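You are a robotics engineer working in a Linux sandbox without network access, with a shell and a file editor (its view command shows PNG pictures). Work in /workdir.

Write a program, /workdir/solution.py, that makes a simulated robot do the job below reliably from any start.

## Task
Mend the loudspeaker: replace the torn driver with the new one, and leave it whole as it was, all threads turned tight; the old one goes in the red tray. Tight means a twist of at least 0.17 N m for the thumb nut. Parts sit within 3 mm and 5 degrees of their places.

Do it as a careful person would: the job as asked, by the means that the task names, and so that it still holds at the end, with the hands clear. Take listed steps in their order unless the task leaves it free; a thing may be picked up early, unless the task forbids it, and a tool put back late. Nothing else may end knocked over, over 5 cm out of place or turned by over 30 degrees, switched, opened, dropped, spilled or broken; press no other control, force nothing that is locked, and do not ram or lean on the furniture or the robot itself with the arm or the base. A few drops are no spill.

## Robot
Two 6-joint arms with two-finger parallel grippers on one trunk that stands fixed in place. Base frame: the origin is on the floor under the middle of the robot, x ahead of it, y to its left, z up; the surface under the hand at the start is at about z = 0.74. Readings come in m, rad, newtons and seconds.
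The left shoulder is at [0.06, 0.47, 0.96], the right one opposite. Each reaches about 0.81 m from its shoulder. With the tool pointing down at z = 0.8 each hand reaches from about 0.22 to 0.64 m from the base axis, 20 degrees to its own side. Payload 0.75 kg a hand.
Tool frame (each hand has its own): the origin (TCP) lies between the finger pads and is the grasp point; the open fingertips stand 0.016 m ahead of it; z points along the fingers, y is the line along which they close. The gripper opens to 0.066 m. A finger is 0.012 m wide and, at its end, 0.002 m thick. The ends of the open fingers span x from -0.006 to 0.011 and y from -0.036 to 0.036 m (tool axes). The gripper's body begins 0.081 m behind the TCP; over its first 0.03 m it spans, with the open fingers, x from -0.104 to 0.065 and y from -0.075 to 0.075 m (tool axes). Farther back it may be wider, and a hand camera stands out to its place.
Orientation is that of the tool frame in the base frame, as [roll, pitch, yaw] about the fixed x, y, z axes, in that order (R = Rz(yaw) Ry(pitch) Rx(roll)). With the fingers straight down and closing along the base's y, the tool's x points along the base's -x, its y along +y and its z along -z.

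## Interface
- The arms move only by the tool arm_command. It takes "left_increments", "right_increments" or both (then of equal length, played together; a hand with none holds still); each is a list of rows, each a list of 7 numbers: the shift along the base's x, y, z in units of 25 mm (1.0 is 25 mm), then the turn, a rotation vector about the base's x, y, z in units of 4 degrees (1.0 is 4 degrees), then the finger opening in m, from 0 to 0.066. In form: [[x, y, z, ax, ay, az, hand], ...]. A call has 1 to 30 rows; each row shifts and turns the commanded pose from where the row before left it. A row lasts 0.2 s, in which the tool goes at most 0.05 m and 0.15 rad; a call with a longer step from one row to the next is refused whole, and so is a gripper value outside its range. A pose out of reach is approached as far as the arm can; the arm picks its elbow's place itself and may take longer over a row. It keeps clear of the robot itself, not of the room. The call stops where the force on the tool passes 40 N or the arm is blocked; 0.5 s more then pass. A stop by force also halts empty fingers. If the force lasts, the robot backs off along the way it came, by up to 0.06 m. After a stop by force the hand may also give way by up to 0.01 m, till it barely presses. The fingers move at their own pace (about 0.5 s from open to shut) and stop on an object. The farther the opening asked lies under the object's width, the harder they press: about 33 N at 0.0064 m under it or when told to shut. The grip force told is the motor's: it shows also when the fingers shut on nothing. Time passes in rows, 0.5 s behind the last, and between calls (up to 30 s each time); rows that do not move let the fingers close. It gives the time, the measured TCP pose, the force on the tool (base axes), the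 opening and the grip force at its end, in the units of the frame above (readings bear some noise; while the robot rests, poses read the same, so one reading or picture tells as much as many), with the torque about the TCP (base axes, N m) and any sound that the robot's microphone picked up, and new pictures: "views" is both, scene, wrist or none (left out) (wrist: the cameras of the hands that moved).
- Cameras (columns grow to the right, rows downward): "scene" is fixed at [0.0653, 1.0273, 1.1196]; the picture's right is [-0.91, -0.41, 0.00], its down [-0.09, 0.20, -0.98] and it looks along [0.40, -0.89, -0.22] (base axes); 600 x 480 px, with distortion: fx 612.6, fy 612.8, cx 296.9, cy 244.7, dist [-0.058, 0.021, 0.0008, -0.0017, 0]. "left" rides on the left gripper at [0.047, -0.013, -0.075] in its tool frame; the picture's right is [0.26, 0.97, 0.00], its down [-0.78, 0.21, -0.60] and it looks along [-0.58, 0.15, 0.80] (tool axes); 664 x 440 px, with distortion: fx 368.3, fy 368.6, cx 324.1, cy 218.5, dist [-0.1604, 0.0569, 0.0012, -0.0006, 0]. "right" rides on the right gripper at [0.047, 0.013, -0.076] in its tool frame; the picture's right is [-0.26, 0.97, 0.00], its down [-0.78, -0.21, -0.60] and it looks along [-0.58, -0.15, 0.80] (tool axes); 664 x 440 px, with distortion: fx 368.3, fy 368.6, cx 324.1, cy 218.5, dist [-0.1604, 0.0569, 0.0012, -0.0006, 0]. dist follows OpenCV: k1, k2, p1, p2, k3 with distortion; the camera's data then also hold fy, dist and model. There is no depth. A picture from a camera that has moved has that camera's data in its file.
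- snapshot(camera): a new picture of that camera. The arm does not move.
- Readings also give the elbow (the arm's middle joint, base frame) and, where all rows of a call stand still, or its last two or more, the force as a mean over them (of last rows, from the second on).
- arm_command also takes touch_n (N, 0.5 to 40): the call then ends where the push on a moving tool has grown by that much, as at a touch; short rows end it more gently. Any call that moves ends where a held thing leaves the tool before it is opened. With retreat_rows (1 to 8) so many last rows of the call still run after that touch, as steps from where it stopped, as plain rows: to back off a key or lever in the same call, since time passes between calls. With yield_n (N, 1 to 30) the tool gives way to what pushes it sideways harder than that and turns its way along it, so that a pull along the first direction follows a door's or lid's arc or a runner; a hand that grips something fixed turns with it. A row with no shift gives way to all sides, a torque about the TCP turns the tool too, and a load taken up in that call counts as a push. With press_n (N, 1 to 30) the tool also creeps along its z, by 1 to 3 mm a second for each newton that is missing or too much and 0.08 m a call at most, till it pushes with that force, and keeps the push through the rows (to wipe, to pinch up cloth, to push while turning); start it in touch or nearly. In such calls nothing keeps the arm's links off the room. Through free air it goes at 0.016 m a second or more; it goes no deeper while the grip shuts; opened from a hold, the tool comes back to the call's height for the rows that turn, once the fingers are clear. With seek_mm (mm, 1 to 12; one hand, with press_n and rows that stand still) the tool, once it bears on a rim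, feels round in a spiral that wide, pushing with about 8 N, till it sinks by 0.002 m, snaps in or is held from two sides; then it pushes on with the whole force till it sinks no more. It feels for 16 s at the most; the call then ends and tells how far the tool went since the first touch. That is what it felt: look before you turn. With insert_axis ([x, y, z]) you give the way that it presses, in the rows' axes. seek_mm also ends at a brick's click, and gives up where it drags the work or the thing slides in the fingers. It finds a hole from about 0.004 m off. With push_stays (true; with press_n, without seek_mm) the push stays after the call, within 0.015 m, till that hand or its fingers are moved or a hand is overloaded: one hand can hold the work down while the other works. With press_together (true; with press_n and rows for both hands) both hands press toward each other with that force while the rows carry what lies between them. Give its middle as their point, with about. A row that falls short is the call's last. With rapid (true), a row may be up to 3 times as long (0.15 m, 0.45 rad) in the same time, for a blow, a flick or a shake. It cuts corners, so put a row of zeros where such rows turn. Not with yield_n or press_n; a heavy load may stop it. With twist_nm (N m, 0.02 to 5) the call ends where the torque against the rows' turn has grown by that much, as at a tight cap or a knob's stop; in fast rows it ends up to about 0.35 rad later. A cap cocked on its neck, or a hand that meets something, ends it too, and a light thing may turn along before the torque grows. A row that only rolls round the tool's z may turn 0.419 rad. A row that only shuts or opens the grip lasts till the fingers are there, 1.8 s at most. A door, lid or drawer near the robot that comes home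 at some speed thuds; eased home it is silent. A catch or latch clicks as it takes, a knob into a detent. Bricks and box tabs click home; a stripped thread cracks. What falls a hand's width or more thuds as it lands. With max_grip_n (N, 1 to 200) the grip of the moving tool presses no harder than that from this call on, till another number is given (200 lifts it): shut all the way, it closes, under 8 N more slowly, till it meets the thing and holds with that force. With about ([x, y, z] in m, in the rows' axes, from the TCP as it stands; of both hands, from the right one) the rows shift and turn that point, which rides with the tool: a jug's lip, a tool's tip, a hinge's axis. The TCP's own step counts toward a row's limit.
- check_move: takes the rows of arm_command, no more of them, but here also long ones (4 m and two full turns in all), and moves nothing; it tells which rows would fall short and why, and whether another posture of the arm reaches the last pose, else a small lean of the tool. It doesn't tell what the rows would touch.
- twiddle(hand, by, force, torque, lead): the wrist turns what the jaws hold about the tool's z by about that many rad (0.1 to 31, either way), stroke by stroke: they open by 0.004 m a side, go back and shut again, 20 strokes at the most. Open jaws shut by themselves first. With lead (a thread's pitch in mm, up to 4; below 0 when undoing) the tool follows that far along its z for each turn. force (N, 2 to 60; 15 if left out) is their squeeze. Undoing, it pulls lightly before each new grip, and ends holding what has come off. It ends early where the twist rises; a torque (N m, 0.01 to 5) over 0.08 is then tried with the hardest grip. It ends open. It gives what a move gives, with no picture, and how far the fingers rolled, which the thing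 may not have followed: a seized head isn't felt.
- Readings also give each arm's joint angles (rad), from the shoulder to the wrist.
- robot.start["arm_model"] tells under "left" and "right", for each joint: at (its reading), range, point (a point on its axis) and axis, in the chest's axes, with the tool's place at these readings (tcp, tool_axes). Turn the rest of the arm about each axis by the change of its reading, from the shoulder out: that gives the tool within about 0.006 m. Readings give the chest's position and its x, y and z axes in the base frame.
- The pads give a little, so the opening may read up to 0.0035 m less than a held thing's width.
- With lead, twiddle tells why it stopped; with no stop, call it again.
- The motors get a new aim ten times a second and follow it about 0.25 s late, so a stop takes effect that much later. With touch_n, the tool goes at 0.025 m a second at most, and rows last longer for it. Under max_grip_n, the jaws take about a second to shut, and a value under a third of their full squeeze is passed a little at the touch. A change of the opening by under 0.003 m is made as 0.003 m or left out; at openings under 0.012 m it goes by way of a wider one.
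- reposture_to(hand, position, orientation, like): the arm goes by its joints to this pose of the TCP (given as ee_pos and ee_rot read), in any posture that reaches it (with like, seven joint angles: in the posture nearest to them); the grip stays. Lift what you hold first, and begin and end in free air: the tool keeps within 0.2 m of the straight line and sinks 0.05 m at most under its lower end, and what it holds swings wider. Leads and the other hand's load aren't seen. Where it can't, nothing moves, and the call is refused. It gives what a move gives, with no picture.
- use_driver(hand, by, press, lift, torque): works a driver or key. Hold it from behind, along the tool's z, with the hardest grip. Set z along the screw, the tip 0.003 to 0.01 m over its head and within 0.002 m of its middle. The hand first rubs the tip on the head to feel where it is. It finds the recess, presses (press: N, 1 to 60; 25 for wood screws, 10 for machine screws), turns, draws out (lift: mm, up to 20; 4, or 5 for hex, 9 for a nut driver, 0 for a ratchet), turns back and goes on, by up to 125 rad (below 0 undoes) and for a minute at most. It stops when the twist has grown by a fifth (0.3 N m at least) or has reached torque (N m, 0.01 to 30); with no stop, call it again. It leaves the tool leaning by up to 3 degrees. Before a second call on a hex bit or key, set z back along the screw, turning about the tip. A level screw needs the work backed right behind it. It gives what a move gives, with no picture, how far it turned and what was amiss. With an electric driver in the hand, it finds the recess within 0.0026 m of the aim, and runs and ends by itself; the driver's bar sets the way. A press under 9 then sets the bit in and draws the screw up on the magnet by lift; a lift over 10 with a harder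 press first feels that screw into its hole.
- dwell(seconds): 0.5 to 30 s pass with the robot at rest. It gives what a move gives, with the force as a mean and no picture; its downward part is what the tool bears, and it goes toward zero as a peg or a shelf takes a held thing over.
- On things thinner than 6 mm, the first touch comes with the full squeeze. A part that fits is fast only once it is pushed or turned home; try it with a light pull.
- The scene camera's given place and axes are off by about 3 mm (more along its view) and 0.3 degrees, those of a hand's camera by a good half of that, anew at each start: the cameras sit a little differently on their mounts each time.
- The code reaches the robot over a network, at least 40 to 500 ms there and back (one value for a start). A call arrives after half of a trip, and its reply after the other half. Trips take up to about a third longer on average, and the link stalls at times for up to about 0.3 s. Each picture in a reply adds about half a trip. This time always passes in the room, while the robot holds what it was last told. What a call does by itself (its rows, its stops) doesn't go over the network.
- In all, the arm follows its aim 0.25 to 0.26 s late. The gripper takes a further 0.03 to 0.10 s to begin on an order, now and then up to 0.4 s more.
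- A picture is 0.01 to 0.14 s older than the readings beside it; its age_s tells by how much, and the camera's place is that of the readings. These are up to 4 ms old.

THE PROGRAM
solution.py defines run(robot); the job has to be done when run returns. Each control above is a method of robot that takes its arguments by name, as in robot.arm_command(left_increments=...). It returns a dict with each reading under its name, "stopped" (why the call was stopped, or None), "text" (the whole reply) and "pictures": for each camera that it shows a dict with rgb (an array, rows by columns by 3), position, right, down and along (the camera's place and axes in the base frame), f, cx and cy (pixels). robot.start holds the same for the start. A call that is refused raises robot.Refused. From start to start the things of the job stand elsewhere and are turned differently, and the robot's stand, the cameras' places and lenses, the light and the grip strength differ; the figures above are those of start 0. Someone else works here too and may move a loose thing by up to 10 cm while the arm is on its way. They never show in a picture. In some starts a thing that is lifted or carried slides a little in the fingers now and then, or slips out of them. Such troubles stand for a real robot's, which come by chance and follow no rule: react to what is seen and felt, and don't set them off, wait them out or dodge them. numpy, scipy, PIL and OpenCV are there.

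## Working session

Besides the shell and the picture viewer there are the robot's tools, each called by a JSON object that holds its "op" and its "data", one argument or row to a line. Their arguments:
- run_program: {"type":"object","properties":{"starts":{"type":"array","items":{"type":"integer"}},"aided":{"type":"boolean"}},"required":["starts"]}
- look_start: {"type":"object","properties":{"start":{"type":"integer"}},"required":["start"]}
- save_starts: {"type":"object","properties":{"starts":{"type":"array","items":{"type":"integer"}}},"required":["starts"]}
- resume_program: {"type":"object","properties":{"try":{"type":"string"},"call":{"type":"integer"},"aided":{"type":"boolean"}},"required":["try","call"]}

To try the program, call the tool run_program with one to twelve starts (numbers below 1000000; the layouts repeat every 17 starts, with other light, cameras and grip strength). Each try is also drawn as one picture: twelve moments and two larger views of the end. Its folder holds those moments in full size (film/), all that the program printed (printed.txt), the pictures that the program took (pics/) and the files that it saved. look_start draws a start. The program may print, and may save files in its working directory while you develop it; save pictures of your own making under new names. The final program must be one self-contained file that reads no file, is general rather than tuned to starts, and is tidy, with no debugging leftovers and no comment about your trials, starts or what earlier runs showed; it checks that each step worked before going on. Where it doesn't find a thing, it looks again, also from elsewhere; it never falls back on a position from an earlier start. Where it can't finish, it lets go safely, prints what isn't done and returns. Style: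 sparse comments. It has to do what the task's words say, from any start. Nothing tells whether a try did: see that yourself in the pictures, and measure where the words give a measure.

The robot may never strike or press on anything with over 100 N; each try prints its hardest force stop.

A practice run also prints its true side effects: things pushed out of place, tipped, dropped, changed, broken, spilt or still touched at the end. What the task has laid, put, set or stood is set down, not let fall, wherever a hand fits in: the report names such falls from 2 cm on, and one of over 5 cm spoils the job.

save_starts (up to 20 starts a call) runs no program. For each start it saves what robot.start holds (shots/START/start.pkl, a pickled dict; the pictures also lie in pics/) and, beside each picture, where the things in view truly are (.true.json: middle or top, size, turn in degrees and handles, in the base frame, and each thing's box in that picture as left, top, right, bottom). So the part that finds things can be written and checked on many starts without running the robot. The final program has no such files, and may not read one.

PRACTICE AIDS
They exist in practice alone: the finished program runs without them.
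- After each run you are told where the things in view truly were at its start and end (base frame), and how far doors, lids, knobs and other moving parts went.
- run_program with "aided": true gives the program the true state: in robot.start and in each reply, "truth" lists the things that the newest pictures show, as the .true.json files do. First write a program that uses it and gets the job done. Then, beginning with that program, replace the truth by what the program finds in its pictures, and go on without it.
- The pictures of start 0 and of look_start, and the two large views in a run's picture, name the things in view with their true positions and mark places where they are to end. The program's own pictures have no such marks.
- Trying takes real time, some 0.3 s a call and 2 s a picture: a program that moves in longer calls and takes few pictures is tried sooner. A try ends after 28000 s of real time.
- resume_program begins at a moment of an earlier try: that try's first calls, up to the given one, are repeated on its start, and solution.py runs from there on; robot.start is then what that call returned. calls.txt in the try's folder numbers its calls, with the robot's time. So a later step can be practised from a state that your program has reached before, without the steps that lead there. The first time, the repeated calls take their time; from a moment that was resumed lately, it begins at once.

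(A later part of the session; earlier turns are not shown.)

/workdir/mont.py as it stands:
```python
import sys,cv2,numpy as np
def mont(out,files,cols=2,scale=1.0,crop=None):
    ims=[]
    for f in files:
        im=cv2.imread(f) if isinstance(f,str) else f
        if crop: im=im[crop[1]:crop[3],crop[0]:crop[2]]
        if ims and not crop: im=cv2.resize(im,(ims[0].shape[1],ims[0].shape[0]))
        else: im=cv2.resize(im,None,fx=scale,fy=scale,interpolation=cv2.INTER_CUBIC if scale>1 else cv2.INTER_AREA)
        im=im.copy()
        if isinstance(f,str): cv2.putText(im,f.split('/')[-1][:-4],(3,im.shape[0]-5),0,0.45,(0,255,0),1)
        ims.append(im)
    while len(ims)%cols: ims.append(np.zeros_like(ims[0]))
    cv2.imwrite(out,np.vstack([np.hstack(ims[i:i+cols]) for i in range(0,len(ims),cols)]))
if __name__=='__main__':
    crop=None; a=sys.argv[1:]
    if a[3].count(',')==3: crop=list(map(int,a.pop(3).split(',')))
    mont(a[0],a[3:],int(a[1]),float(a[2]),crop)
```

```bash
cd /workdir && ls && wc -l src/*.py harness.py viz.py && cat src/a_geom.py src/b_shapes.py
```

```text
__pycache__
build.py
dev.py
geo0.py
harness.py
kin0.py
last.sh
lib.py
mont.py
pics
runs
shots
solution.py
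src
start0
t1.py
t2.py
t3.py
t4.py
t5.py
tab.py
v
viz.py
   79 src/a_geom.py
  192 src/b_shapes.py
  266 src/c_vision.py
  261 src/d_arm.py
   80 src/e_bench.py
   41 harness.py
   42 viz.py
  961 total
import cv2
import numpy as np
from scipy.spatial.transform import Rotation

MM = 0.001
DEG = np.pi / 180
X, Y, Z = np.eye(3)


# ---------------------------------------------------------------- rigid poses

def turn(vector):
    return cv2.Rodrigues(np.asarray(vector, float))[0]


def turn_of(matrix):
    return Rotation.from_matrix(matrix[:3, :3]).as_rotvec()


def pose(place=(0, 0, 0), axes=None):
    result = np.eye(4)
    result[:3, 3] = place
    if axes is not None:
        result[:3, :3] = axes
    return result


def inv(p):
    return pose(-p[:3, :3].T @ p[:3, 3], p[:3, :3].T)


def nudge(six):
    return pose(six[3:], turn(six[:3]))


def six_of(p):
    return np.r_[turn_of(p), p[:3, 3]]


def apply(p, points):
    return points @ p[:3, :3].T + p[:3, 3]


def shifted(p, by):
    return pose(p[:3, 3] + by, p[:3, :3])


def yaw_of(p):
    return np.arctan2(p[1, 0] - p[0, 1], p[0, 0] + p[1, 1])


def tilt_of(p):
    return np.arccos(np.clip(p[2, 2], -1, 1))


def level(place, yaw=0.0):
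    return pose(place, turn(Z * yaw))


def wrap(angle, period=2 * np.pi):
    return (angle + period / 2) % period - period / 2


def unit(v):
    return v / np.maximum(np.linalg.norm(v, axis=-1, keepdims=True), 1e-12)


def cross_matrix(v):
    return np.array([[0, -v[2], v[1]], [v[2], 0, -v[0]], [-v[1], v[0], 0]])


def adjoint(p):
    axes = p[:3, :3]
    return np.block([[axes, np.zeros((3, 3))], [cross_matrix(p[:3, 3]) @ axes, axes]])


def spread(tilt, yaw, side, height):
    """Covariance of a pose in its own frame, from degrees and millimetres."""
    return np.diag(np.r_[np.array([tilt, tilt, yaw]) * DEG, np.array([side, side, height]) * MM] ** 2)


# ---------------------------------------------------------------- the parts' shapes (given in mm)

def scatter(count):
    return (np.arange(count) * 0.6180339887 + 0.31) % 1


class Shape:
    """Upright boxes and cylinders that hide things, and the edges that show in a picture."""

    STEP = 0.4

    def __init__(self, size):
        self.size = size * MM
        self.solids, self.walls, self.curves = [], [], []

    def curve(self, points, tangents, weight):
        self.curves.append(np.c_[points * MM, tangents, scatter(len(points)), np.full(len(points), weight)])

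    def line(self, a, b, weight=1.0):
        a, b = np.array(a, float), np.array(b, float)
        length = np.linalg.norm(b - a)
        at = np.arange(0.5, length - 0.5, self.STEP)[:, None]
        self.curve(a + at * (b - a) / length, np.tile((b - a) / length, (len(at), 1)), weight)

    def circle(self, x, y, z, radius, weight=1.0):
        a = np.linspace(0, 2 * np.pi, int(2 * np.pi * radius / self.STEP), endpoint=False)
        c, s = np.cos(a), np.sin(a)
        self.curve(np.c_[x + radius * c, y + radius * s, z + 0 * a], np.c_[-s, c, 0 * a], weight)

    def rectangle(self, x0, x1, y0, y1, z, weight=1.0):
        corners = [(x0, y0, z), (x1, y0, z), (x1, y1, z), (x0, y1, z)]
        for i in range(4):
            self.line(corners[i - 1], corners[i], weight)

    def box(self, x0, x1, y0, y1, z0, z1, hole=None, weight=1.0):
        self.solids.append((np.array([x0, x1, y0, y1]) * MM, z0 * MM, z1 * MM, hole and np.array(hole) * MM))
        if weight:
            self.rectangle(x0, x1, y0, y1, z0, weight)
            self.rectangle(x0, x1, y0, y1, z1, weight)
            for x, y in (x0, y0), (x1, y0), (x1, y1), (x0, y1):
                self.line((x, y, z0), (x, y, z1), weight)
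            if hole:
                self.circle(*hole[:2], z0, hole[2], weight)
                self.circle(*hole[:2], z1, hole[2], weight)

    def tube(self, x, y, inner, outer, z0, z1, weight=1.0, ends=(True, True)):
        hole = np.array([x, y, inner]) * MM if inner else None
        self.solids.append((np.array([x, y, outer]) * MM, z0 * MM, z1 * MM, hole))
        if weight:
            self.walls.append((x * MM, y * MM, outer * MM, np.arange(z0 + 0.5, z1 - 0.5, self.STEP) * MM, weight))
            for z, shown in zip((z0, z1), ends):
                for radius in inner, outer:
                    if radius and shown:
                        self.circle(x, y, z, radius, weight)

    def merge(self):
        """Drops the edges that lie where two solids join."""
        edges = np.vstack(self.curves)
        x, y, z = edges[:, :3].T
        gap = 0.05 * MM
        for base, z0, z1, hole in self.solids:
            inside = (z > z0 - gap) & (z < z1 + gap)
            if len(base) == 3:
                inside &= np.hypot(x - base[0], y - base[1]) < base[2] - gap
            else:
                inside &= (x > base[0] + gap) & (x < base[1] - gap) & (y > base[2] + gap) & (y < base[3] - gap)
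            if hole is not None:
                inside &= np.hypot(x - hole[0], y - hole[1]) > hole[2] + gap
            edges[inside, 7] = 0
        self.curves = [edges[edges[:, 7] > 0]]

    def edges(self, eye):
        """Rows of point, tangent, rank and weight, with the outlines of the cylinders as seen from eye."""
        if len(self.curves) > 1:
            self.curves = [np.vstack(self.curves)]
        rows = list(self.curves)
        for x, y, radius, heights, weight in self.walls:
            away = np.hypot(eye[0] - x, eye[1] - y)
            if away > 1.2 * radius:
                for side in -1, 1:
                    a = np.arctan2(eye[1] - y, eye[0] - x) + side * np.arccos(radius / away)
                    row = np.tile([x + radius * np.cos(a), y + radius * np.sin(a), 0, 0, 0, 1, 0, weight],
                                  (len(heights), 1))
                    row[:, 2], row[:, 6] = heights, scatter(len(heights))
                    rows.append(row)
        return np.vstack(rows)

    def hides(self, eye, points):
        ray = points - eye
        ray[np.abs(ray) < 1e-9] = 1e-9
        length = np.linalg.norm(ray, axis=1)
        flat = ray[:, 0] ** 2 + ray[:, 1] ** 2

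        def slab(axis, low, high):
            a, b = (low - eye[axis]) / ray[:, axis], (high - eye[axis]) / ray[:, axis]
            return np.minimum(a, b), np.maximum(a, b)

        def disc(x, y, radius):
            middle = ((x - eye[0]) * ray[:, 0] + (y - eye[1]) * ray[:, 1]) / flat
            half = np.sqrt(np.maximum(middle ** 2 - ((x - eye[0]) ** 2 + (y - eye[1]) ** 2 - radius ** 2) / flat, 0))
            return middle - half, middle + half

        def both(a, b):
            return np.maximum(a[0], b[0]), np.minimum(a[1], b[1])

        hidden = np.zeros(len(points), bool)
        for base, z0, z1, hole in self.solids:
            span = disc(*base) if len(base) == 3 else both(slab(0, *base[:2]), slab(1, *base[2:]))
            span = both(both(span, slab(2, z0, z1)), (0, 1))
            through = span[1] - span[0]
            if hole is not None:
                free = both(span, disc(*hole))
                through -= np.maximum(free[1] - free[0], 0)
            hidden |= through * length > 0.1 * MM
        return hidden


STUD_Y, STUD_TOP = 67, 43
CABINET_HEIGHT = 110
DRIVER_FOOT = 48


def cabinet_shape():
    """Origin in the middle of the baffle, the studs along y, the label toward -x."""
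    s = Shape(130)
    s.box(-85, 85, -85, 85, -CABINET_HEIGHT, 0, hole=(0, 0, 47), weight=0)
    s.rectangle(-85, 85, -85, 85, 0)
    s.rectangle(-85, 85, -85, 85, -8, 0.5)
    s.rectangle(-85, 85, -85, 85, -CABINET_HEIGHT, 0.3)
    s.rectangle(-78.8, -67.5, -25.5, 25.5, 0.4)
    for a in -1, 1:
        s.tube(0, a * STUD_Y, 0, 3, 0, STUD_TOP)
        for b in -1, 1:
            s.line((85 * a, 85 * b, 0), (85 * a, 85 * b, -CABINET_HEIGHT), 0.5)
    return s


def driver_shape():
    """Origin in the middle of the flange's underside, the ears along y."""
    s = Shape(80)
    s.tube(0, 0, 38, 56, 0.5, 4)
    s.box(-11, 11, 50, 77.3, 0.5, 4, hole=(0, STUD_Y, 4))
    s.box(-11, 11, -77.3, -50, 0.5, 4, hole=(0, -STUD_Y, 4))
    s.merge()
    s.circle(0, 0, 4.2, 45)
    s.tube(0, 0, 0, 10, -18, 11, ends=(False, False))
    return s


def guard_shape():
    """Origin in the middle of the ring's underside, the ears along y."""
    s = Shape(80)
    s.tube(0, 0, 50, 56, 0.5, 5)
    s.box(-11, 11, 53, 77.3, 0.5, 5, hole=(0, STUD_Y, 4))
    s.box(-11, 11, -77.3, -53, 0.5, 5, hole=(0, -STUD_Y, 4))
    s.merge()
    for x, half in (-28, 41), (0, 50), (28, 41):
        s.box(x - 1.5, x + 1.5, -half, half, 1, 4.5)
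    s.box(-5.8, 5.8, -15.6, 15.6, 2, 17.5, weight=0.5)
    return s


def sleeve_shape():
    s = Shape(25)
    s.tube(0, 0, 4, 7.5, 0, 22)
    return s


def nut_shape():
    s = Shape(20)
    s.tube(0, 0, 3.1, 12.5, 0, 14)
    return s


FINGERTIP = 16 * MM
FINGER_HULLS = [
    [(8.3, 0, 16), (8.3, 1.7, 16), (-1, 0, 16), (20.7, 29.5, -46), (20.7, 0, -46), (-30, 7.8, -62), (0, 30, -62)],
    [(26.5, 3.5, -46), (26.5, 23, -46), (27.5, 3.5, -54), (27.5, 23, -54), (15, 3.5, -64), (15, 23, -64)],
]


def fingers_shape(opening):
    """The fingers' outlines, in the tool's frame."""
    s = Shape(60)
    half = opening / MM / 2
    for side in -1, 1:
        s.line((8.5, side * (half + 2.1), 15), (15.9, side * (half + 18.7), -22))
        s.line((7.8, side * half, 16), (-0.5, side * half, 16), 3.0)
        s.line((-1.7, side * (half + 0.2), 14), (-19.5, side * (half + 5), -34))
    return s
```

```bash
cd /workdir && cat src/c_vision.py
```

```text
# ---------------------------------------------------------------- pictures and fitting shapes to them

class Picture:
    """A camera's picture, with its lens and the edges in it."""

    def __init__(self, data):
        self.rgb = np.ascontiguousarray(data["rgb"])
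        self.height, self.width = self.rgb.shape[:2]
        self.focal = np.array([data["f"], data.get("fy", data["f"])])
        self.centre = np.array([data["cx"], data["cy"]])
        self.dist = np.array(data.get("dist", np.zeros(5)), float)
        axes = Rotation.from_matrix(np.c_[data["right"], data["down"], data["along"]]).as_matrix()
        self.told = pose(data["position"], axes)
        self.soft = cv2.GaussianBlur(self.rgb.astype(np.float32), (0, 0), 0.6) + 25
        self.covered = np.zeros((self.height, self.width), np.uint8)
        self.maps = {}

    def project(self, points):
        x, y = (points[:, :2] / np.maximum(points[:, 2:], 1e-3)).T.clip(-1.6, 1.6)
        k1, k2, p1, p2, k3 = self.dist
        r2 = x * x + y * y
        radial = 1 + r2 * (k1 + r2 * (k2 + r2 * k3))
        bent = np.c_[x * radial + 2 * p1 * x * y + p2 * (r2 + 2 * x * x),
                     y * radial + p1 * (r2 + 2 * y * y) + 2 * p2 * x * y]
        return bent * self.focal + self.centre

    def slopes(self, points):
        """How the pixels move with the points: an array of n by 2 by 3."""
        pixels = self.project(points)
        return np.stack([self.project(points + 1e-5 * axis) - pixels for axis in np.eye(3)], 2) / 1e-5

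    def rays(self, pixels):
        pixels = np.array(pixels, float).reshape(-1, 2)
        points = np.c_[(pixels - self.centre) / self.focal, np.ones(len(pixels))]
        for _ in range(12):
            points[:, :2] += (pixels - self.project(points)) / self.focal
        return points

    def shows(self, pixels, margin=4):
        u, v = pixels.T
        inside = (u > margin) & (u < self.width - 1 - margin) & (v > margin) & (v < self.height - 1 - margin)
        inside[inside] = self.covered[v[inside].astype(int), u[inside].astype(int)] == 0
        return inside

    def sample(self, image, pixels):
        grid = pixels.astype(np.float32).reshape(len(pixels), -1, 2)
        found = cv2.remap(image, grid[..., 0], grid[..., 1], cv2.INTER_LINEAR, borderMode=cv2.BORDER_REPLICATE)
        return found.reshape(pixels.shape[:-1] + image.shape[2:])

    def edge_map(self, blur):
        """For eight directions, how near each pixel is to an edge across that direction."""
        if blur not in self.maps:
            smooth = cv2.GaussianBlur(np.log(self.soft), (0, 0), 1.0)
            gx, gy = (cv2.Sobel(smooth, cv2.CV_32F, i, 1 - i, scale=1 / 8) for i in (1, 0))
            xx, yy, xy = (gx * gx).mean(2), (gy * gy).mean(2), (gx * gy).mean(2)
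            angle = np.arctan2(2 * xy, xx - yy) / 2
            size = np.sqrt(np.hypot(xx - yy, 2 * xy))
            size = np.maximum(size - 1.5 * np.median(size), 0)
            size = size / (size + 0.04) * (self.covered == 0)
            layers = []
            for k in range(8):
                layer = (size * np.exp(-(wrap(angle - k * np.pi / 8, np.pi) / 0.3) ** 2)).astype(np.float32)
                layer = cv2.dilate(layer, np.ones((2 * int(blur / 2) + 1,) * 2, np.uint8))
                layers.append(cv2.GaussianBlur(layer, (0, 0), blur / 2))
            self.maps[blur] = np.array(layers)
        return self.maps[blur]

    def crossings(self, pixels, normals, reach):
        """Offsets along the normals at which edges cross, and their strengths from 0 to 1."""
        at = np.arange(-reach - 1.0, reach + 1.01, 0.5)
        across = normals[:, ::-1] * [1, -1]
        line = pixels[:, None] + at[None, :, None] * normals[:, None]
        profile = sum(self.sample(self.soft, line + k * across[:, None]) for k in (-1.2, 0, 1.2)) / 3
        slope = np.sqrt(((profile[:, 2:] - profile[:, :-2]) ** 2).mean(2))
        before, here, after = slope[:, :-2], slope[:, 1:-1], slope[:, 2:]
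        peak = (here > before) & (here >= after)
        offsets = at[2:-2] + 0.25 * (before - after) / np.minimum(before - 2 * here + after, -1e-9) * peak
        clear = np.maximum(here / profile[:, 2:-2].mean(2) - 0.012, 0) * peak
        return offsets, clear / (clear + 0.04)


class Outline:
    """The visible edge points of a shape in a picture, and the picture's edges near them."""

    def __init__(self, picture, shape, in_camera, others, spacing=3.0):
        self.picture = picture
        eye = inv(in_camera)[:3, 3]
        rows = shape.edges(eye)
        points = apply(in_camera, rows[:, :3])
        pixels = picture.project(points)
        ahead = picture.project(points + rows[:, 3:6] @ in_camera[:3, :3].T * shape.STEP * MM)
        keep = rows[:, 6] * spacing < np.linalg.norm(ahead - pixels, axis=1)
        keep &= (points[:, 2] > 0.03) & picture.shows(pixels)
        for other, where in [(shape, in_camera)] + others:
            local = inv(where)
            keep[keep] = ~other.hides(local[:3, 3], apply(local, points[keep]))
        self.points, self.weights, self.pixels = rows[keep, :3], rows[keep, 7], pixels[keep]
        self.normals = unit(ahead - pixels)[keep, ::-1] * [1, -1]
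        self.offsets = self.strengths = None

    def slopes(self, in_camera):
        """How the pixels move with a nudge of the shape in its own frame."""
        moves = self.picture.slopes(apply(in_camera, self.points)) @ in_camera[:3, :3]
        return np.concatenate([np.cross(self.points[:, None], moves), moves], 2)

    def search(self, reach):
        self.offsets, self.strengths = self.picture.crossings(self.pixels, self.normals, reach)

    def misses(self, in_camera, width):
        """For each point the way to its best edge, and how well that edge agrees, from 0 to 1."""
        moved = ((self.picture.project(apply(in_camera, self.points)) - self.pixels) * self.normals).sum(1)
        miss = self.offsets - moved[:, None]
        agree = self.strengths * np.exp(-0.5 * (miss / width) ** 2)
        best = np.arange(len(miss)), agree.argmax(1)
        return miss[best], agree[best]


class Fit:
    """Poses of cameras and things, fitted together to the edges in pictures and to what was known before."""

    EDGE_SIGMA = 1.5

    def __init__(self):
        self.poses, self.shapes, self.links, self.views = {}, {}, [], []
        self.covariance = None
        self.support = {}

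    def add(self, name, where, covariance=None, shape=None, on=None):
        self.poses[name] = where if on is None else self.poses[on] @ where
        if shape is not None:
            self.shapes[name] = shape
        if covariance is not None:
            self.link(on, name, where, covariance)

    def link(self, on, name, where, covariance):
        self.links.append((on, name, inv(where), np.linalg.inv(covariance)))

    def view(self, picture, camera, names):
        self.views.append((picture, camera, list(names)))

    def between(self, a, b):
        return inv(self.poses[a]) @ self.poses[b]

    def columns(self, name):
        at = 6 * list(self.poses).index(name)
        return slice(at, at + 6)

    def relative_slopes(self, a, b):
        slopes = np.zeros((6, 6 * len(self.poses)))
        slopes[:, self.columns(b)] = np.eye(6)
        if a is not None:
            slopes[:, self.columns(a)] = -adjoint(self.between(b, a))
        return slopes

    def doubt(self, a, b):
        slopes = self.relative_slopes(a, b)
        return slopes @ self.covariance @ slopes.T

    def outlines(self, spacing=3.0):
        found = []
        for picture, camera, names in self.views:
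            placed = {name: (shape, self.between(camera, name)) for name, shape in self.shapes.items()}
            for name in names:
                outline = Outline(picture, *placed[name], [v for k, v in placed.items() if k != name], spacing)
                if len(outline.points) > 2:
                    found.append((camera, name, outline))
        return found

    def priors(self):
        size = 6 * len(self.poses)
        matrix, vector, cost = np.eye(size) * 1e-3, np.zeros(size), 0.0
        for on, name, back, information in self.links:
            miss = six_of(back @ (self.poses[name] if on is None else self.between(on, name)))
            slopes = self.relative_slopes(on, name)
            matrix += slopes.T @ information @ slopes
            vector -= slopes.T @ information @ miss
            cost += miss @ information @ miss
        return matrix, vector, cost

    def step(self, change):
        self.poses = {name: p @ nudge(change[self.columns(name)]) for name, p in self.poses.items()}

    def refine(self, widths=(3.0, 1.5, 1.0)):
        """Returns the total agreement of the edges, less the strain on the links."""
        outlines = []
        for width in widths:
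            outlines = self.outlines()
            for _, _, outline in outlines:
                outline.search(np.ceil(2.5 * width + 1))
            for _ in range(4):
                matrix, vector, _ = self.priors()
                for camera, name, outline in outlines:
                    in_camera = self.between(camera, name)
                    miss, agree = outline.misses(in_camera, width)
                    weights = agree * outline.weights / (self.EDGE_SIGMA * max(width, 1)) ** 2
                    own = np.einsum("ni,nij->nj", outline.normals, outline.slopes(in_camera))
                    slopes = self.relative_slopes(camera, name)
                    matrix += slopes.T @ (own.T * weights) @ own @ slopes
                    vector += slopes.T @ (own.T @ (weights * miss))
                self.covariance = np.linalg.inv(matrix)
                self.step(self.covariance @ vector)
        self.support = {name: np.zeros(2) for name in self.shapes}
        for camera, name, outline in outlines:
            agree = outline.misses(self.between(camera, name), widths[-1])[1]
            self.support[name] += [agree @ outline.weights, outline.weights.sum()]
        return sum(s[0] for s in self.support.values()) - self.priors()[2]

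    def share(self, name):
        found, sought = self.support[name]
        return found / max(sought, 1e-9)

    def guesses(self, count, rng):
        """Tries many poses that the links allow against blurred edge maps; returns the most promising."""
        matrix, vector, _ = self.priors()
        root = np.linalg.cholesky(np.linalg.inv(matrix))
        self.step(np.linalg.solve(matrix, vector))
        outlines = self.outlines(spacing=8.0)
        if not outlines:
            return [np.zeros(len(root))]
        moves = [o.slopes(self.between(c, n)) @ self.relative_slopes(c, n) @ root for c, n, o in outlines]
        stacked = np.concatenate(moves).reshape(-1, len(root))
        power, ways = np.linalg.eigh(stacked.T @ stacked / len(stacked) * 2)
        ways, reach = ways[:, power > 0.3], np.sqrt(power[power > 0.3])
        if not len(reach):
            return [np.zeros(len(root))]
        moves = [(m @ ways).astype(np.float32) for m in moves]

        def scores(tries, blur):
            total = -0.25 * (tries ** 2).sum(1)
            for (_, _, outline), move in zip(outlines, moves):
                picture = outline.picture
                layer = np.round(np.arctan2(*outline.normals.T[::-1]) * 8 / np.pi).astype(int) % 8
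                at = (outline.pixels[:, :, None] + 0.5).astype(np.float32) + move @ tries.T.astype(np.float32)
                u = at[:, 0].clip(0, picture.width - 1).astype(int)
                v = at[:, 1].clip(0, picture.height - 1).astype(int)
                total += outline.weights @ picture.edge_map(blur)[layer[:, None], v, u]
            return total

        def distinct(tries, values, most, apart):
            chosen = []
            for t in tries[np.argsort(-values)[:400]]:
                if len(chosen) < most and all(np.linalg.norm((t - c) * reach) > apart for c in chosen):
                    chosen.append(t)
            return np.array(chosen)

        tries = np.vstack([np.zeros(len(reach)), rng.normal(size=(2500, len(reach))) * 1.2])
        seeds = distinct(tries, scores(tries, 8), 10, 7)
        for blur, stride in (8, 4), (8, 2.5), (4, 2), (4, 1.3), (2, 1), (2, 0.6):
            tries = seeds[:, None] + rng.normal(size=(len(seeds), 90, len(reach))) * np.minimum(stride / reach, 0.6)
            tries[:, 0] = seeds
            values = scores(tries.reshape(-1, len(reach)), blur).reshape(len(seeds), -1)
            seeds = tries[np.arange(len(seeds)), values.argmax(1)]
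        return [root @ ways @ t for t in distinct(seeds, values.max(1), count, 2.5)]

    def solve(self, count=3):
        results = []
        changes = self.guesses(count, np.random.default_rng(0))
        start = self.poses
        for change in changes:
            self.poses = start
            self.step(change)
            results.append((self.refine(), self.poses, self.covariance, self.support))
        score, self.poses, self.covariance, self.support = max(results, key=lambda r: r[0])
        return score
```

```bash
cd /workdir && cat src/d_arm.py src/e_bench.py
```

```text
# ---------------------------------------------------------------- the arms

JOINTS = [0, 1, 3, 4, 5, 6]
DOWN = np.diag([-1.0, 1.0, -1.0])
OPEN = 0.066


def pointing(heading, lean=0.0):
    """Tool axes: the camera looks toward heading and the fingers lean that way from straight down."""
    return turn(Z * heading) @ turn(-Y * lean) @ DOWN


class Chain:
    """The joints of one arm."""

    def __init__(self, model, chest):
        self.zero = np.array(model["at"])[JOINTS]
        self.limits = np.array(model["range"])[JOINTS]
        self.axes = unit(np.array(model["axis"])[JOINTS]) @ chest[:3, :3].T
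        self.points = apply(chest, np.array(model["point"])[JOINTS])
        self.tool = chest @ pose(model["tcp"], Rotation.from_matrix(np.array(model["tool_axes"]).T).as_matrix())
        self.shoulder, elbow, wrist = self.points[[1, 2, 4]]
        self.span = np.linalg.norm(elbow - self.shoulder) + np.linalg.norm(wrist - elbow)
        self.wrist_in_tool = apply(inv(self.tool), wrist)

    def frames(self, q):
        """The tool's pose, and each joint's axis and a point on it."""
        where, axes, points = np.eye(4), np.empty((6, 3)), np.empty((6, 3))
        for j in range(6):
            axes[j], points[j] = where[:3, :3] @ self.axes[j], apply(where, self.points[j])
            spin = turn(self.axes[j] * (q[j] - self.zero[j]))
            where = where @ pose(self.points[j] - spin @ self.points[j], spin)
        return where @ self.tool, axes, points

    def at(self, q):
        return self.frames(q)[0]

    def jacobian(self, q):
        tool, axes, points = self.frames(q)
        return tool, np.r_[axes.T, np.cross(axes, tool[:3, 3] - points).T]

    def slack(self, tool):
        """How much farther the arm could stretch."""
        return self.span - np.linalg.norm(apply(tool, self.wrist_in_tool) - self.shoulder)

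    def azimuth(self, place):
        return np.arctan2(place[1] - self.shoulder[1], place[0] - self.shoulder[0])

    def solve(self, target, q):
        q = np.array(q, float)
        for _ in range(50):
            tool, jacobian = self.jacobian(q)
            miss = np.r_[turn_of(target[:3, :3] @ tool[:3, :3].T), target[:3, 3] - tool[:3, 3]]
            change = np.linalg.solve(jacobian.T @ jacobian + 1e-5 * np.eye(6), jacobian.T @ miss)
            q += change * min(1, 0.4 / max(np.abs(change).max(), 1e-9))
            q[2] = max(q[2], 0.22)
            if np.abs(change).max() < 1e-5:
                break
        q[5] = wrap(q[5])
        return q


class Calibration:
    """A Kalman filter over where the cabinet stands and how the arms and their cameras differ from the readings."""

    OFFSET, SAG, MOUNT, LOCAL = slice(0, 6), slice(6, 12), slice(12, 18), slice(18, 24)
    CABINET = slice(48, 52)
    LOCAL_SIGMA = np.r_[np.full(3, 0.2 * DEG), np.full(3, 0.6 * MM)]

    def __init__(self):
        arm = np.r_[np.array([0.6, 0.6, 0.8, 1.5, 1.5, 2.0]) * DEG, np.array([0, 1.5, 2, 3, 3, 0]) * DEG + 1e-6,
                    np.full(3, 0.25 * DEG), np.full(3, 2 * MM), self.LOCAL_SIGMA]
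        self.state = np.zeros(52)
        self.covariance = np.diag(np.r_[arm, arm, np.ones(4)] ** 2)

    def cabinet(self, state=None):
        x, y, z, yaw = (self.state if state is None else state)[self.CABINET]
        return level((x, y, z), yaw)

    def set_cabinet(self, where, side, height, yaw):
        self.state[self.CABINET] = np.r_[where[:3, 3], yaw_of(where)]
        self.covariance[self.CABINET] = self.covariance[:, self.CABINET] = 0
        self.loosen_cabinet(side, yaw, height)

    def loosen_cabinet(self, side, yaw, height=0.0):
        self.covariance[self.CABINET, self.CABINET] += np.diag([side, side, height, yaw]) ** 2

    def drift(self, first, keep):
        at = np.arange(first, first + 24)[self.LOCAL]
        self.state[at] *= keep
        self.covariance[at] *= keep
        self.covariance[:, at] *= keep
        self.covariance[at, at] += (1 - keep ** 2) * self.LOCAL_SIGMA ** 2

    def expect(self, function):
        """The pose that a function of the state gives, its covariance, and its slopes."""
        where = function(self.state)
        back = inv(where)
        slopes = np.array([six_of(back @ function(self.state + 1e-6 * e)) / 1e-6 for e in np.eye(52)]).T
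        return where, slopes @ self.covariance @ slopes.T + spread(0.03, 0.03, 0.1, 0.1), slopes

    def learn(self, expected, found, doubt):
        where, covariance, slopes = expected
        gain = self.covariance @ slopes.T @ np.linalg.inv(covariance)
        self.state += gain @ six_of(inv(where) @ found)
        self.covariance -= gain @ (covariance - doubt) @ gain.T
        self.covariance = (self.covariance + self.covariance.T) / 2


class Arm:
    """Moves one hand to true poses, allowing for calibration and for the joints' friction."""

    FRICTION = np.array([2.5, 15, 7, 4, 4, 2]) * 1e-3

    def __init__(self, robot, side, calibration):
        self.robot, self.side, self.calibration = robot, side, calibration
        self.first = 0 if side == "left" else 24
        self.sign = 1 if side == "left" else -1
        start = robot.start
        chest = pose(start["chest position"], Rotation.from_matrix(np.array(start["chest axes"]).T).as_matrix())
        self.chain = Chain(start["arm_model"][side], chest)
        self.q = None
        self.take(start)
        self.told_mount = inv(self.read) @ Picture(start["pictures"][side]).told
        self.opening = OPEN
        self.lag = np.zeros(6)

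    def take(self, reply):
        self.reply = reply
        self.read = pose(reply[self.side + "_ee_pos"],
                         Rotation.from_euler("xyz", reply[self.side + "_ee_rot"]).as_matrix())
        self.width = reply[self.side + "_gripper_width"]
        self.force = np.array(reply.get(self.side + "_mean force", reply[self.side + "_ft_force"]))
        self.torque = np.array(reply[self.side + "_ft_torque"])
        self.stopped = reply["stopped"]
        q = np.array(reply[self.side + "_joint angles"])[JOINTS]
        if self.q is not None:
            self.calibration.drift(self.first, np.exp(-0.02 - np.abs(q - self.q) @ [8, 5, 3, 3, 3, 1.5]))
        self.q = q

    def own(self, state):
        return (self.calibration.state if state is None else state)[self.first:self.first + 24]

    def error(self, q, state=None):
        """The true tool pose in the frame of the pose that is read."""
        own = self.own(state)
        tool, axes, points = self.chain.frames(q)
        masses = np.array([tool[:3, 3], (points[2] + points[4]) / 2, points[4], *[(points[5] + tool[:3, 3]) / 2] * 3])
        levers = (np.cross(masses - points, -Z) * axes).sum(1) / [1, 0.3, 0.3, 0.3, 0.3, 1]
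        bent = self.chain.at(q + own[Calibration.OFFSET] + own[Calibration.SAG] * levers)
        return inv(tool) @ bent @ nudge(own[Calibration.LOCAL])

    def tool(self, state=None):
        return self.read @ self.error(self.q, state)

    def mount(self, state=None):
        return self.told_mount @ nudge(self.own(state)[Calibration.MOUNT])

    def camera(self, state=None):
        return self.tool(state) @ self.mount(state)

    def plan(self, target):
        """The reading at which the tool is truly at the target, and the joint angles for it."""
        q, reading = self.q, target
        if np.linalg.norm(six_of(inv(self.read) @ target)) > 0.5:
            q = self.chain.solve(pose(target[:3, 3] - 0.05 * Z, pointing(self.chain.azimuth(target[:3, 3]))),
                                 self.chain.zero)
        for _ in range(3):
            q = self.chain.solve(reading, q)
            reading = target @ inv(self.error(q))
        return reading, q

    def slack(self, target):
        return self.chain.slack(target @ inv(self.error(self.q)))

    def call(self, control, **arguments):
        self.take(getattr(self.robot, control)(**arguments))
        return self.reply

    def rows(self, poses, openings, **options):
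        """Shifts and turns the commanded pose as the given poses follow one another."""
        steps = [[*(b[:3, 3] - a[:3, 3]) / 0.025, *turn_of(b[:3, :3] @ a[:3, :3].T) / (4 * DEG), w]
                 for a, b, w in zip(poses, poses[1:], openings)]
        for at in range(0, len(steps), 30):
            self.call("arm_command", **{self.side + "_increments": np.array(steps[at:at + 30]).tolist()},
                      **{"views": "none", **options})
            if self.stopped:
                break

    def move(self, target, opening=None, pace=0.025, **options):
        """One straight move. The command runs ahead of the target by the friction of the joints that move."""
        if opening is not None:
            self.opening = opening
        reading, q = self.plan(target)
        before, change = self.q, q - self.q
        lag = self.lag + (0.8 * np.sign(change) * self.FRICTION - self.lag) * np.clip(np.abs(change) / 0.003, 0, 1)
        lag = np.where(self.lag * np.sign(change) > 0.8 * self.FRICTION, self.lag, lag)
        start = self.read @ inv(self.chain.at(self.q)) @ self.chain.at(self.q + self.lag)
        end = reading @ inv(self.chain.at(q)) @ self.chain.at(q + lag)
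        shift, spin = end[:3, 3] - start[:3, 3], turn_of(inv(start) @ end)
        wide = np.linalg.norm(spin) > 1.0 or abs(change[5]) > 1.5
        count = int(np.ceil(max(np.linalg.norm(shift) / pace,
                                (np.abs(change[[0, 3, 5]]).sum() if wide else np.linalg.norm(spin)) / 0.12, 1)))
        poses = []
        for t in np.linspace(0, 1, count + 1):
            axes = start[:3, :3] @ turn(t * spin)
            if wide and 0 < t < 1:
                axes = self.chain.at(before + self.lag + t * (change + lag - self.lag))[:3, :3]
            poses.append(pose(start[:3, 3] + t * shift, axes))
        self.rows(poses + [end], [self.opening] * (count + 1), **options)
        self.lag = np.clip(lag + q - self.q, -self.FRICTION, self.FRICTION)

    def miss(self, target, point=FINGERTIP * Z):
        """How far a point of the tool is from where the target puts it, and the tool's turn from the target."""
        tool = self.tool()
        return apply(target, point) - apply(tool, point), turn_of(target[:3, :3] @ tool[:3, :3].T)

    def settle(self, target, side=0.5 * MM, height=1.5 * MM, angle=0.7 * DEG, tries=8, **options):
        for _ in range(tries):
            shift, spin = self.miss(target)
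            if np.hypot(*shift[:2]) < side and abs(shift[2]) < height and np.linalg.norm(spin) < angle:
                return True
            self.move(target, **options)
        return False

    def grip(self, opening, **options):
        self.opening = opening
        self.rows([self.read] * 4, [opening] * 3, **options)

    def picture(self):
        picture = Picture(self.robot.snapshot(camera=self.side)["pictures"][self.side])
        self.cover(picture, self.width)
        return picture

    def cover(self, picture, opening):
        """Marks where the fingers stand in the picture."""
        for hull in FINGER_HULLS:
            corners = np.array(hull) * MM + Y * opening / 2
            points = np.linspace(corners[:, None], corners[None], 12).reshape(-1, 3)
            for side in -1, 1:
                seen = apply(inv(self.mount()), points * [1, side, 1])
                seen = seen[np.abs(seen[:, :2]).max(1) < 1.55 * seen[:, 2]]
                if len(seen) > 2:
                    cv2.fillConvexPoly(picture.covered, cv2.convexHull(picture.project(seen).astype(np.int32)), 1)
        picture.covered = cv2.dilate(picture.covered, np.ones((7, 7), np.uint8))

    def calibrate_mount(self, picture):
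        """Finds the camera's place on the hand from the fingers in its picture."""
        covered, picture.covered = picture.covered, np.zeros_like(picture.covered)
        expected = self.calibration.expect(lambda state: inv(self.mount(state)))
        fit = Fit()
        fit.add("camera", np.eye(4), spread(1e-3, 1e-3, 1e-3, 1e-3))
        fit.add("fingers", *expected[:2], fingers_shape(self.width), on="camera")
        fit.view(picture, "camera", ["fingers"])
        fit.solve()
        picture.covered, picture.maps = covered, {}
        if fit.share("fingers") > 0.55:
            self.calibration.learn(expected, fit.between("camera", "fingers"), fit.doubt("camera", "fingers"))
        return fit


# ---------------------------------------------------------------- what is where

FIXED = spread(1e-3, 1e-3, 1e-3, 1e-3)
SEATED = spread(0.2, 0.7, 0.6, 0.2)


class Part:
    """A loose part. Its pose is given in the frame of what carries it: "cabinet", "table" or an arm."""

    def __init__(self, name, shape, seat):
        self.name, self.shape, self.seat = name, shape, seat
        self.on, self.where, self.doubt = "cabinet", seat, SEATED
        self.share = self.sought = 0.0

    def put(self, on, where, doubt):
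        self.on, self.where, self.doubt = on, where, doubt


class Bench:
    """Keeps track of the cabinet and the parts through the hands' cameras."""

    def __init__(self, robot):
        self.robot = robot
        self.calibration = Calibration()
        self.arms = [Arm(robot, side, self.calibration) for side in ("left", "right")]
        self.cabinet_shape = cabinet_shape()
        studs = {"left": STUD_Y * MM, "right": -STUD_Y * MM}
        self.nuts = [Part(k + " nut", nut_shape(), pose((0, y, 31 * MM))) for k, y in studs.items()]
        self.sleeves = [Part(k + " sleeve", sleeve_shape(), pose((0, y, 4 * MM))) for k, y in studs.items()]
        self.guard = Part("guard", guard_shape(), pose((0, 0, 26 * MM)))
        self.torn = Part("torn driver", driver_shape(), pose())
        self.parts = self.nuts + self.sleeves + [self.guard, self.torn]
        for arm in self.arms:
            arm.calibrate_mount(Picture(robot.start["pictures"][arm.side]))

    @property
    def cabinet(self):
        return self.calibration.cabinet()

    @property
    def table_height(self):
        return self.cabinet[2, 3] - CABINET_HEIGHT * MM

    def place_of(self, part):
        if isinstance(part.on, Arm):
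            return part.on.tool() @ part.where
        return self.cabinet @ part.where if part.on == "cabinet" else part.where

    def look(self, arm, picture=None):
        """Takes a picture and corrects the calibration and the poses of all that it shows."""
        picture = picture or arm.picture()
        calibration = self.calibration
        expected = calibration.expect(lambda state: inv(arm.camera(state)) @ calibration.cabinet(state))
        fit = Fit()
        fit.add("camera", arm.camera(), FIXED)
        fit.add("cabinet", *expected[:2], self.cabinet_shape, on="camera")
        for part in self.parts:
            if part.on is arm:
                fit.add(part.name, inv(arm.mount()) @ part.where, part.doubt, part.shape, on="camera")
            elif part.on == "cabinet":
                fit.add(part.name, part.where, part.doubt, part.shape, on="cabinet")
            elif part.on == "table" and np.linalg.norm(part.where[:3, 3] - arm.camera()[:3, 3]) < 0.3:
                fit.add(part.name, part.where, part.doubt, part.shape)
        fit.view(picture, "camera", fit.shapes)
        fit.solve()
        self.cabinet_seen = fit.support["cabinet"][0] > 25 and fit.share("cabinet") > 0.35
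        if self.cabinet_seen:
            calibration.learn(expected, fit.between("camera", "cabinet"), fit.doubt("camera", "cabinet"))
        for part in self.parts:
            part.share = part.sought = 0.0
            if part.name in fit.poses:
                part.share, part.sought = fit.share(part.name), fit.support[part.name][1]
                if part.share > 0.35 and part.sought > 15:
                    if part.on == "cabinet":
                        part.where = fit.between("cabinet", part.name)
                    else:
                        part.where = (arm.mount() if part.on is arm else arm.camera()) @ fit.between("camera", part.name)
        return fit
```

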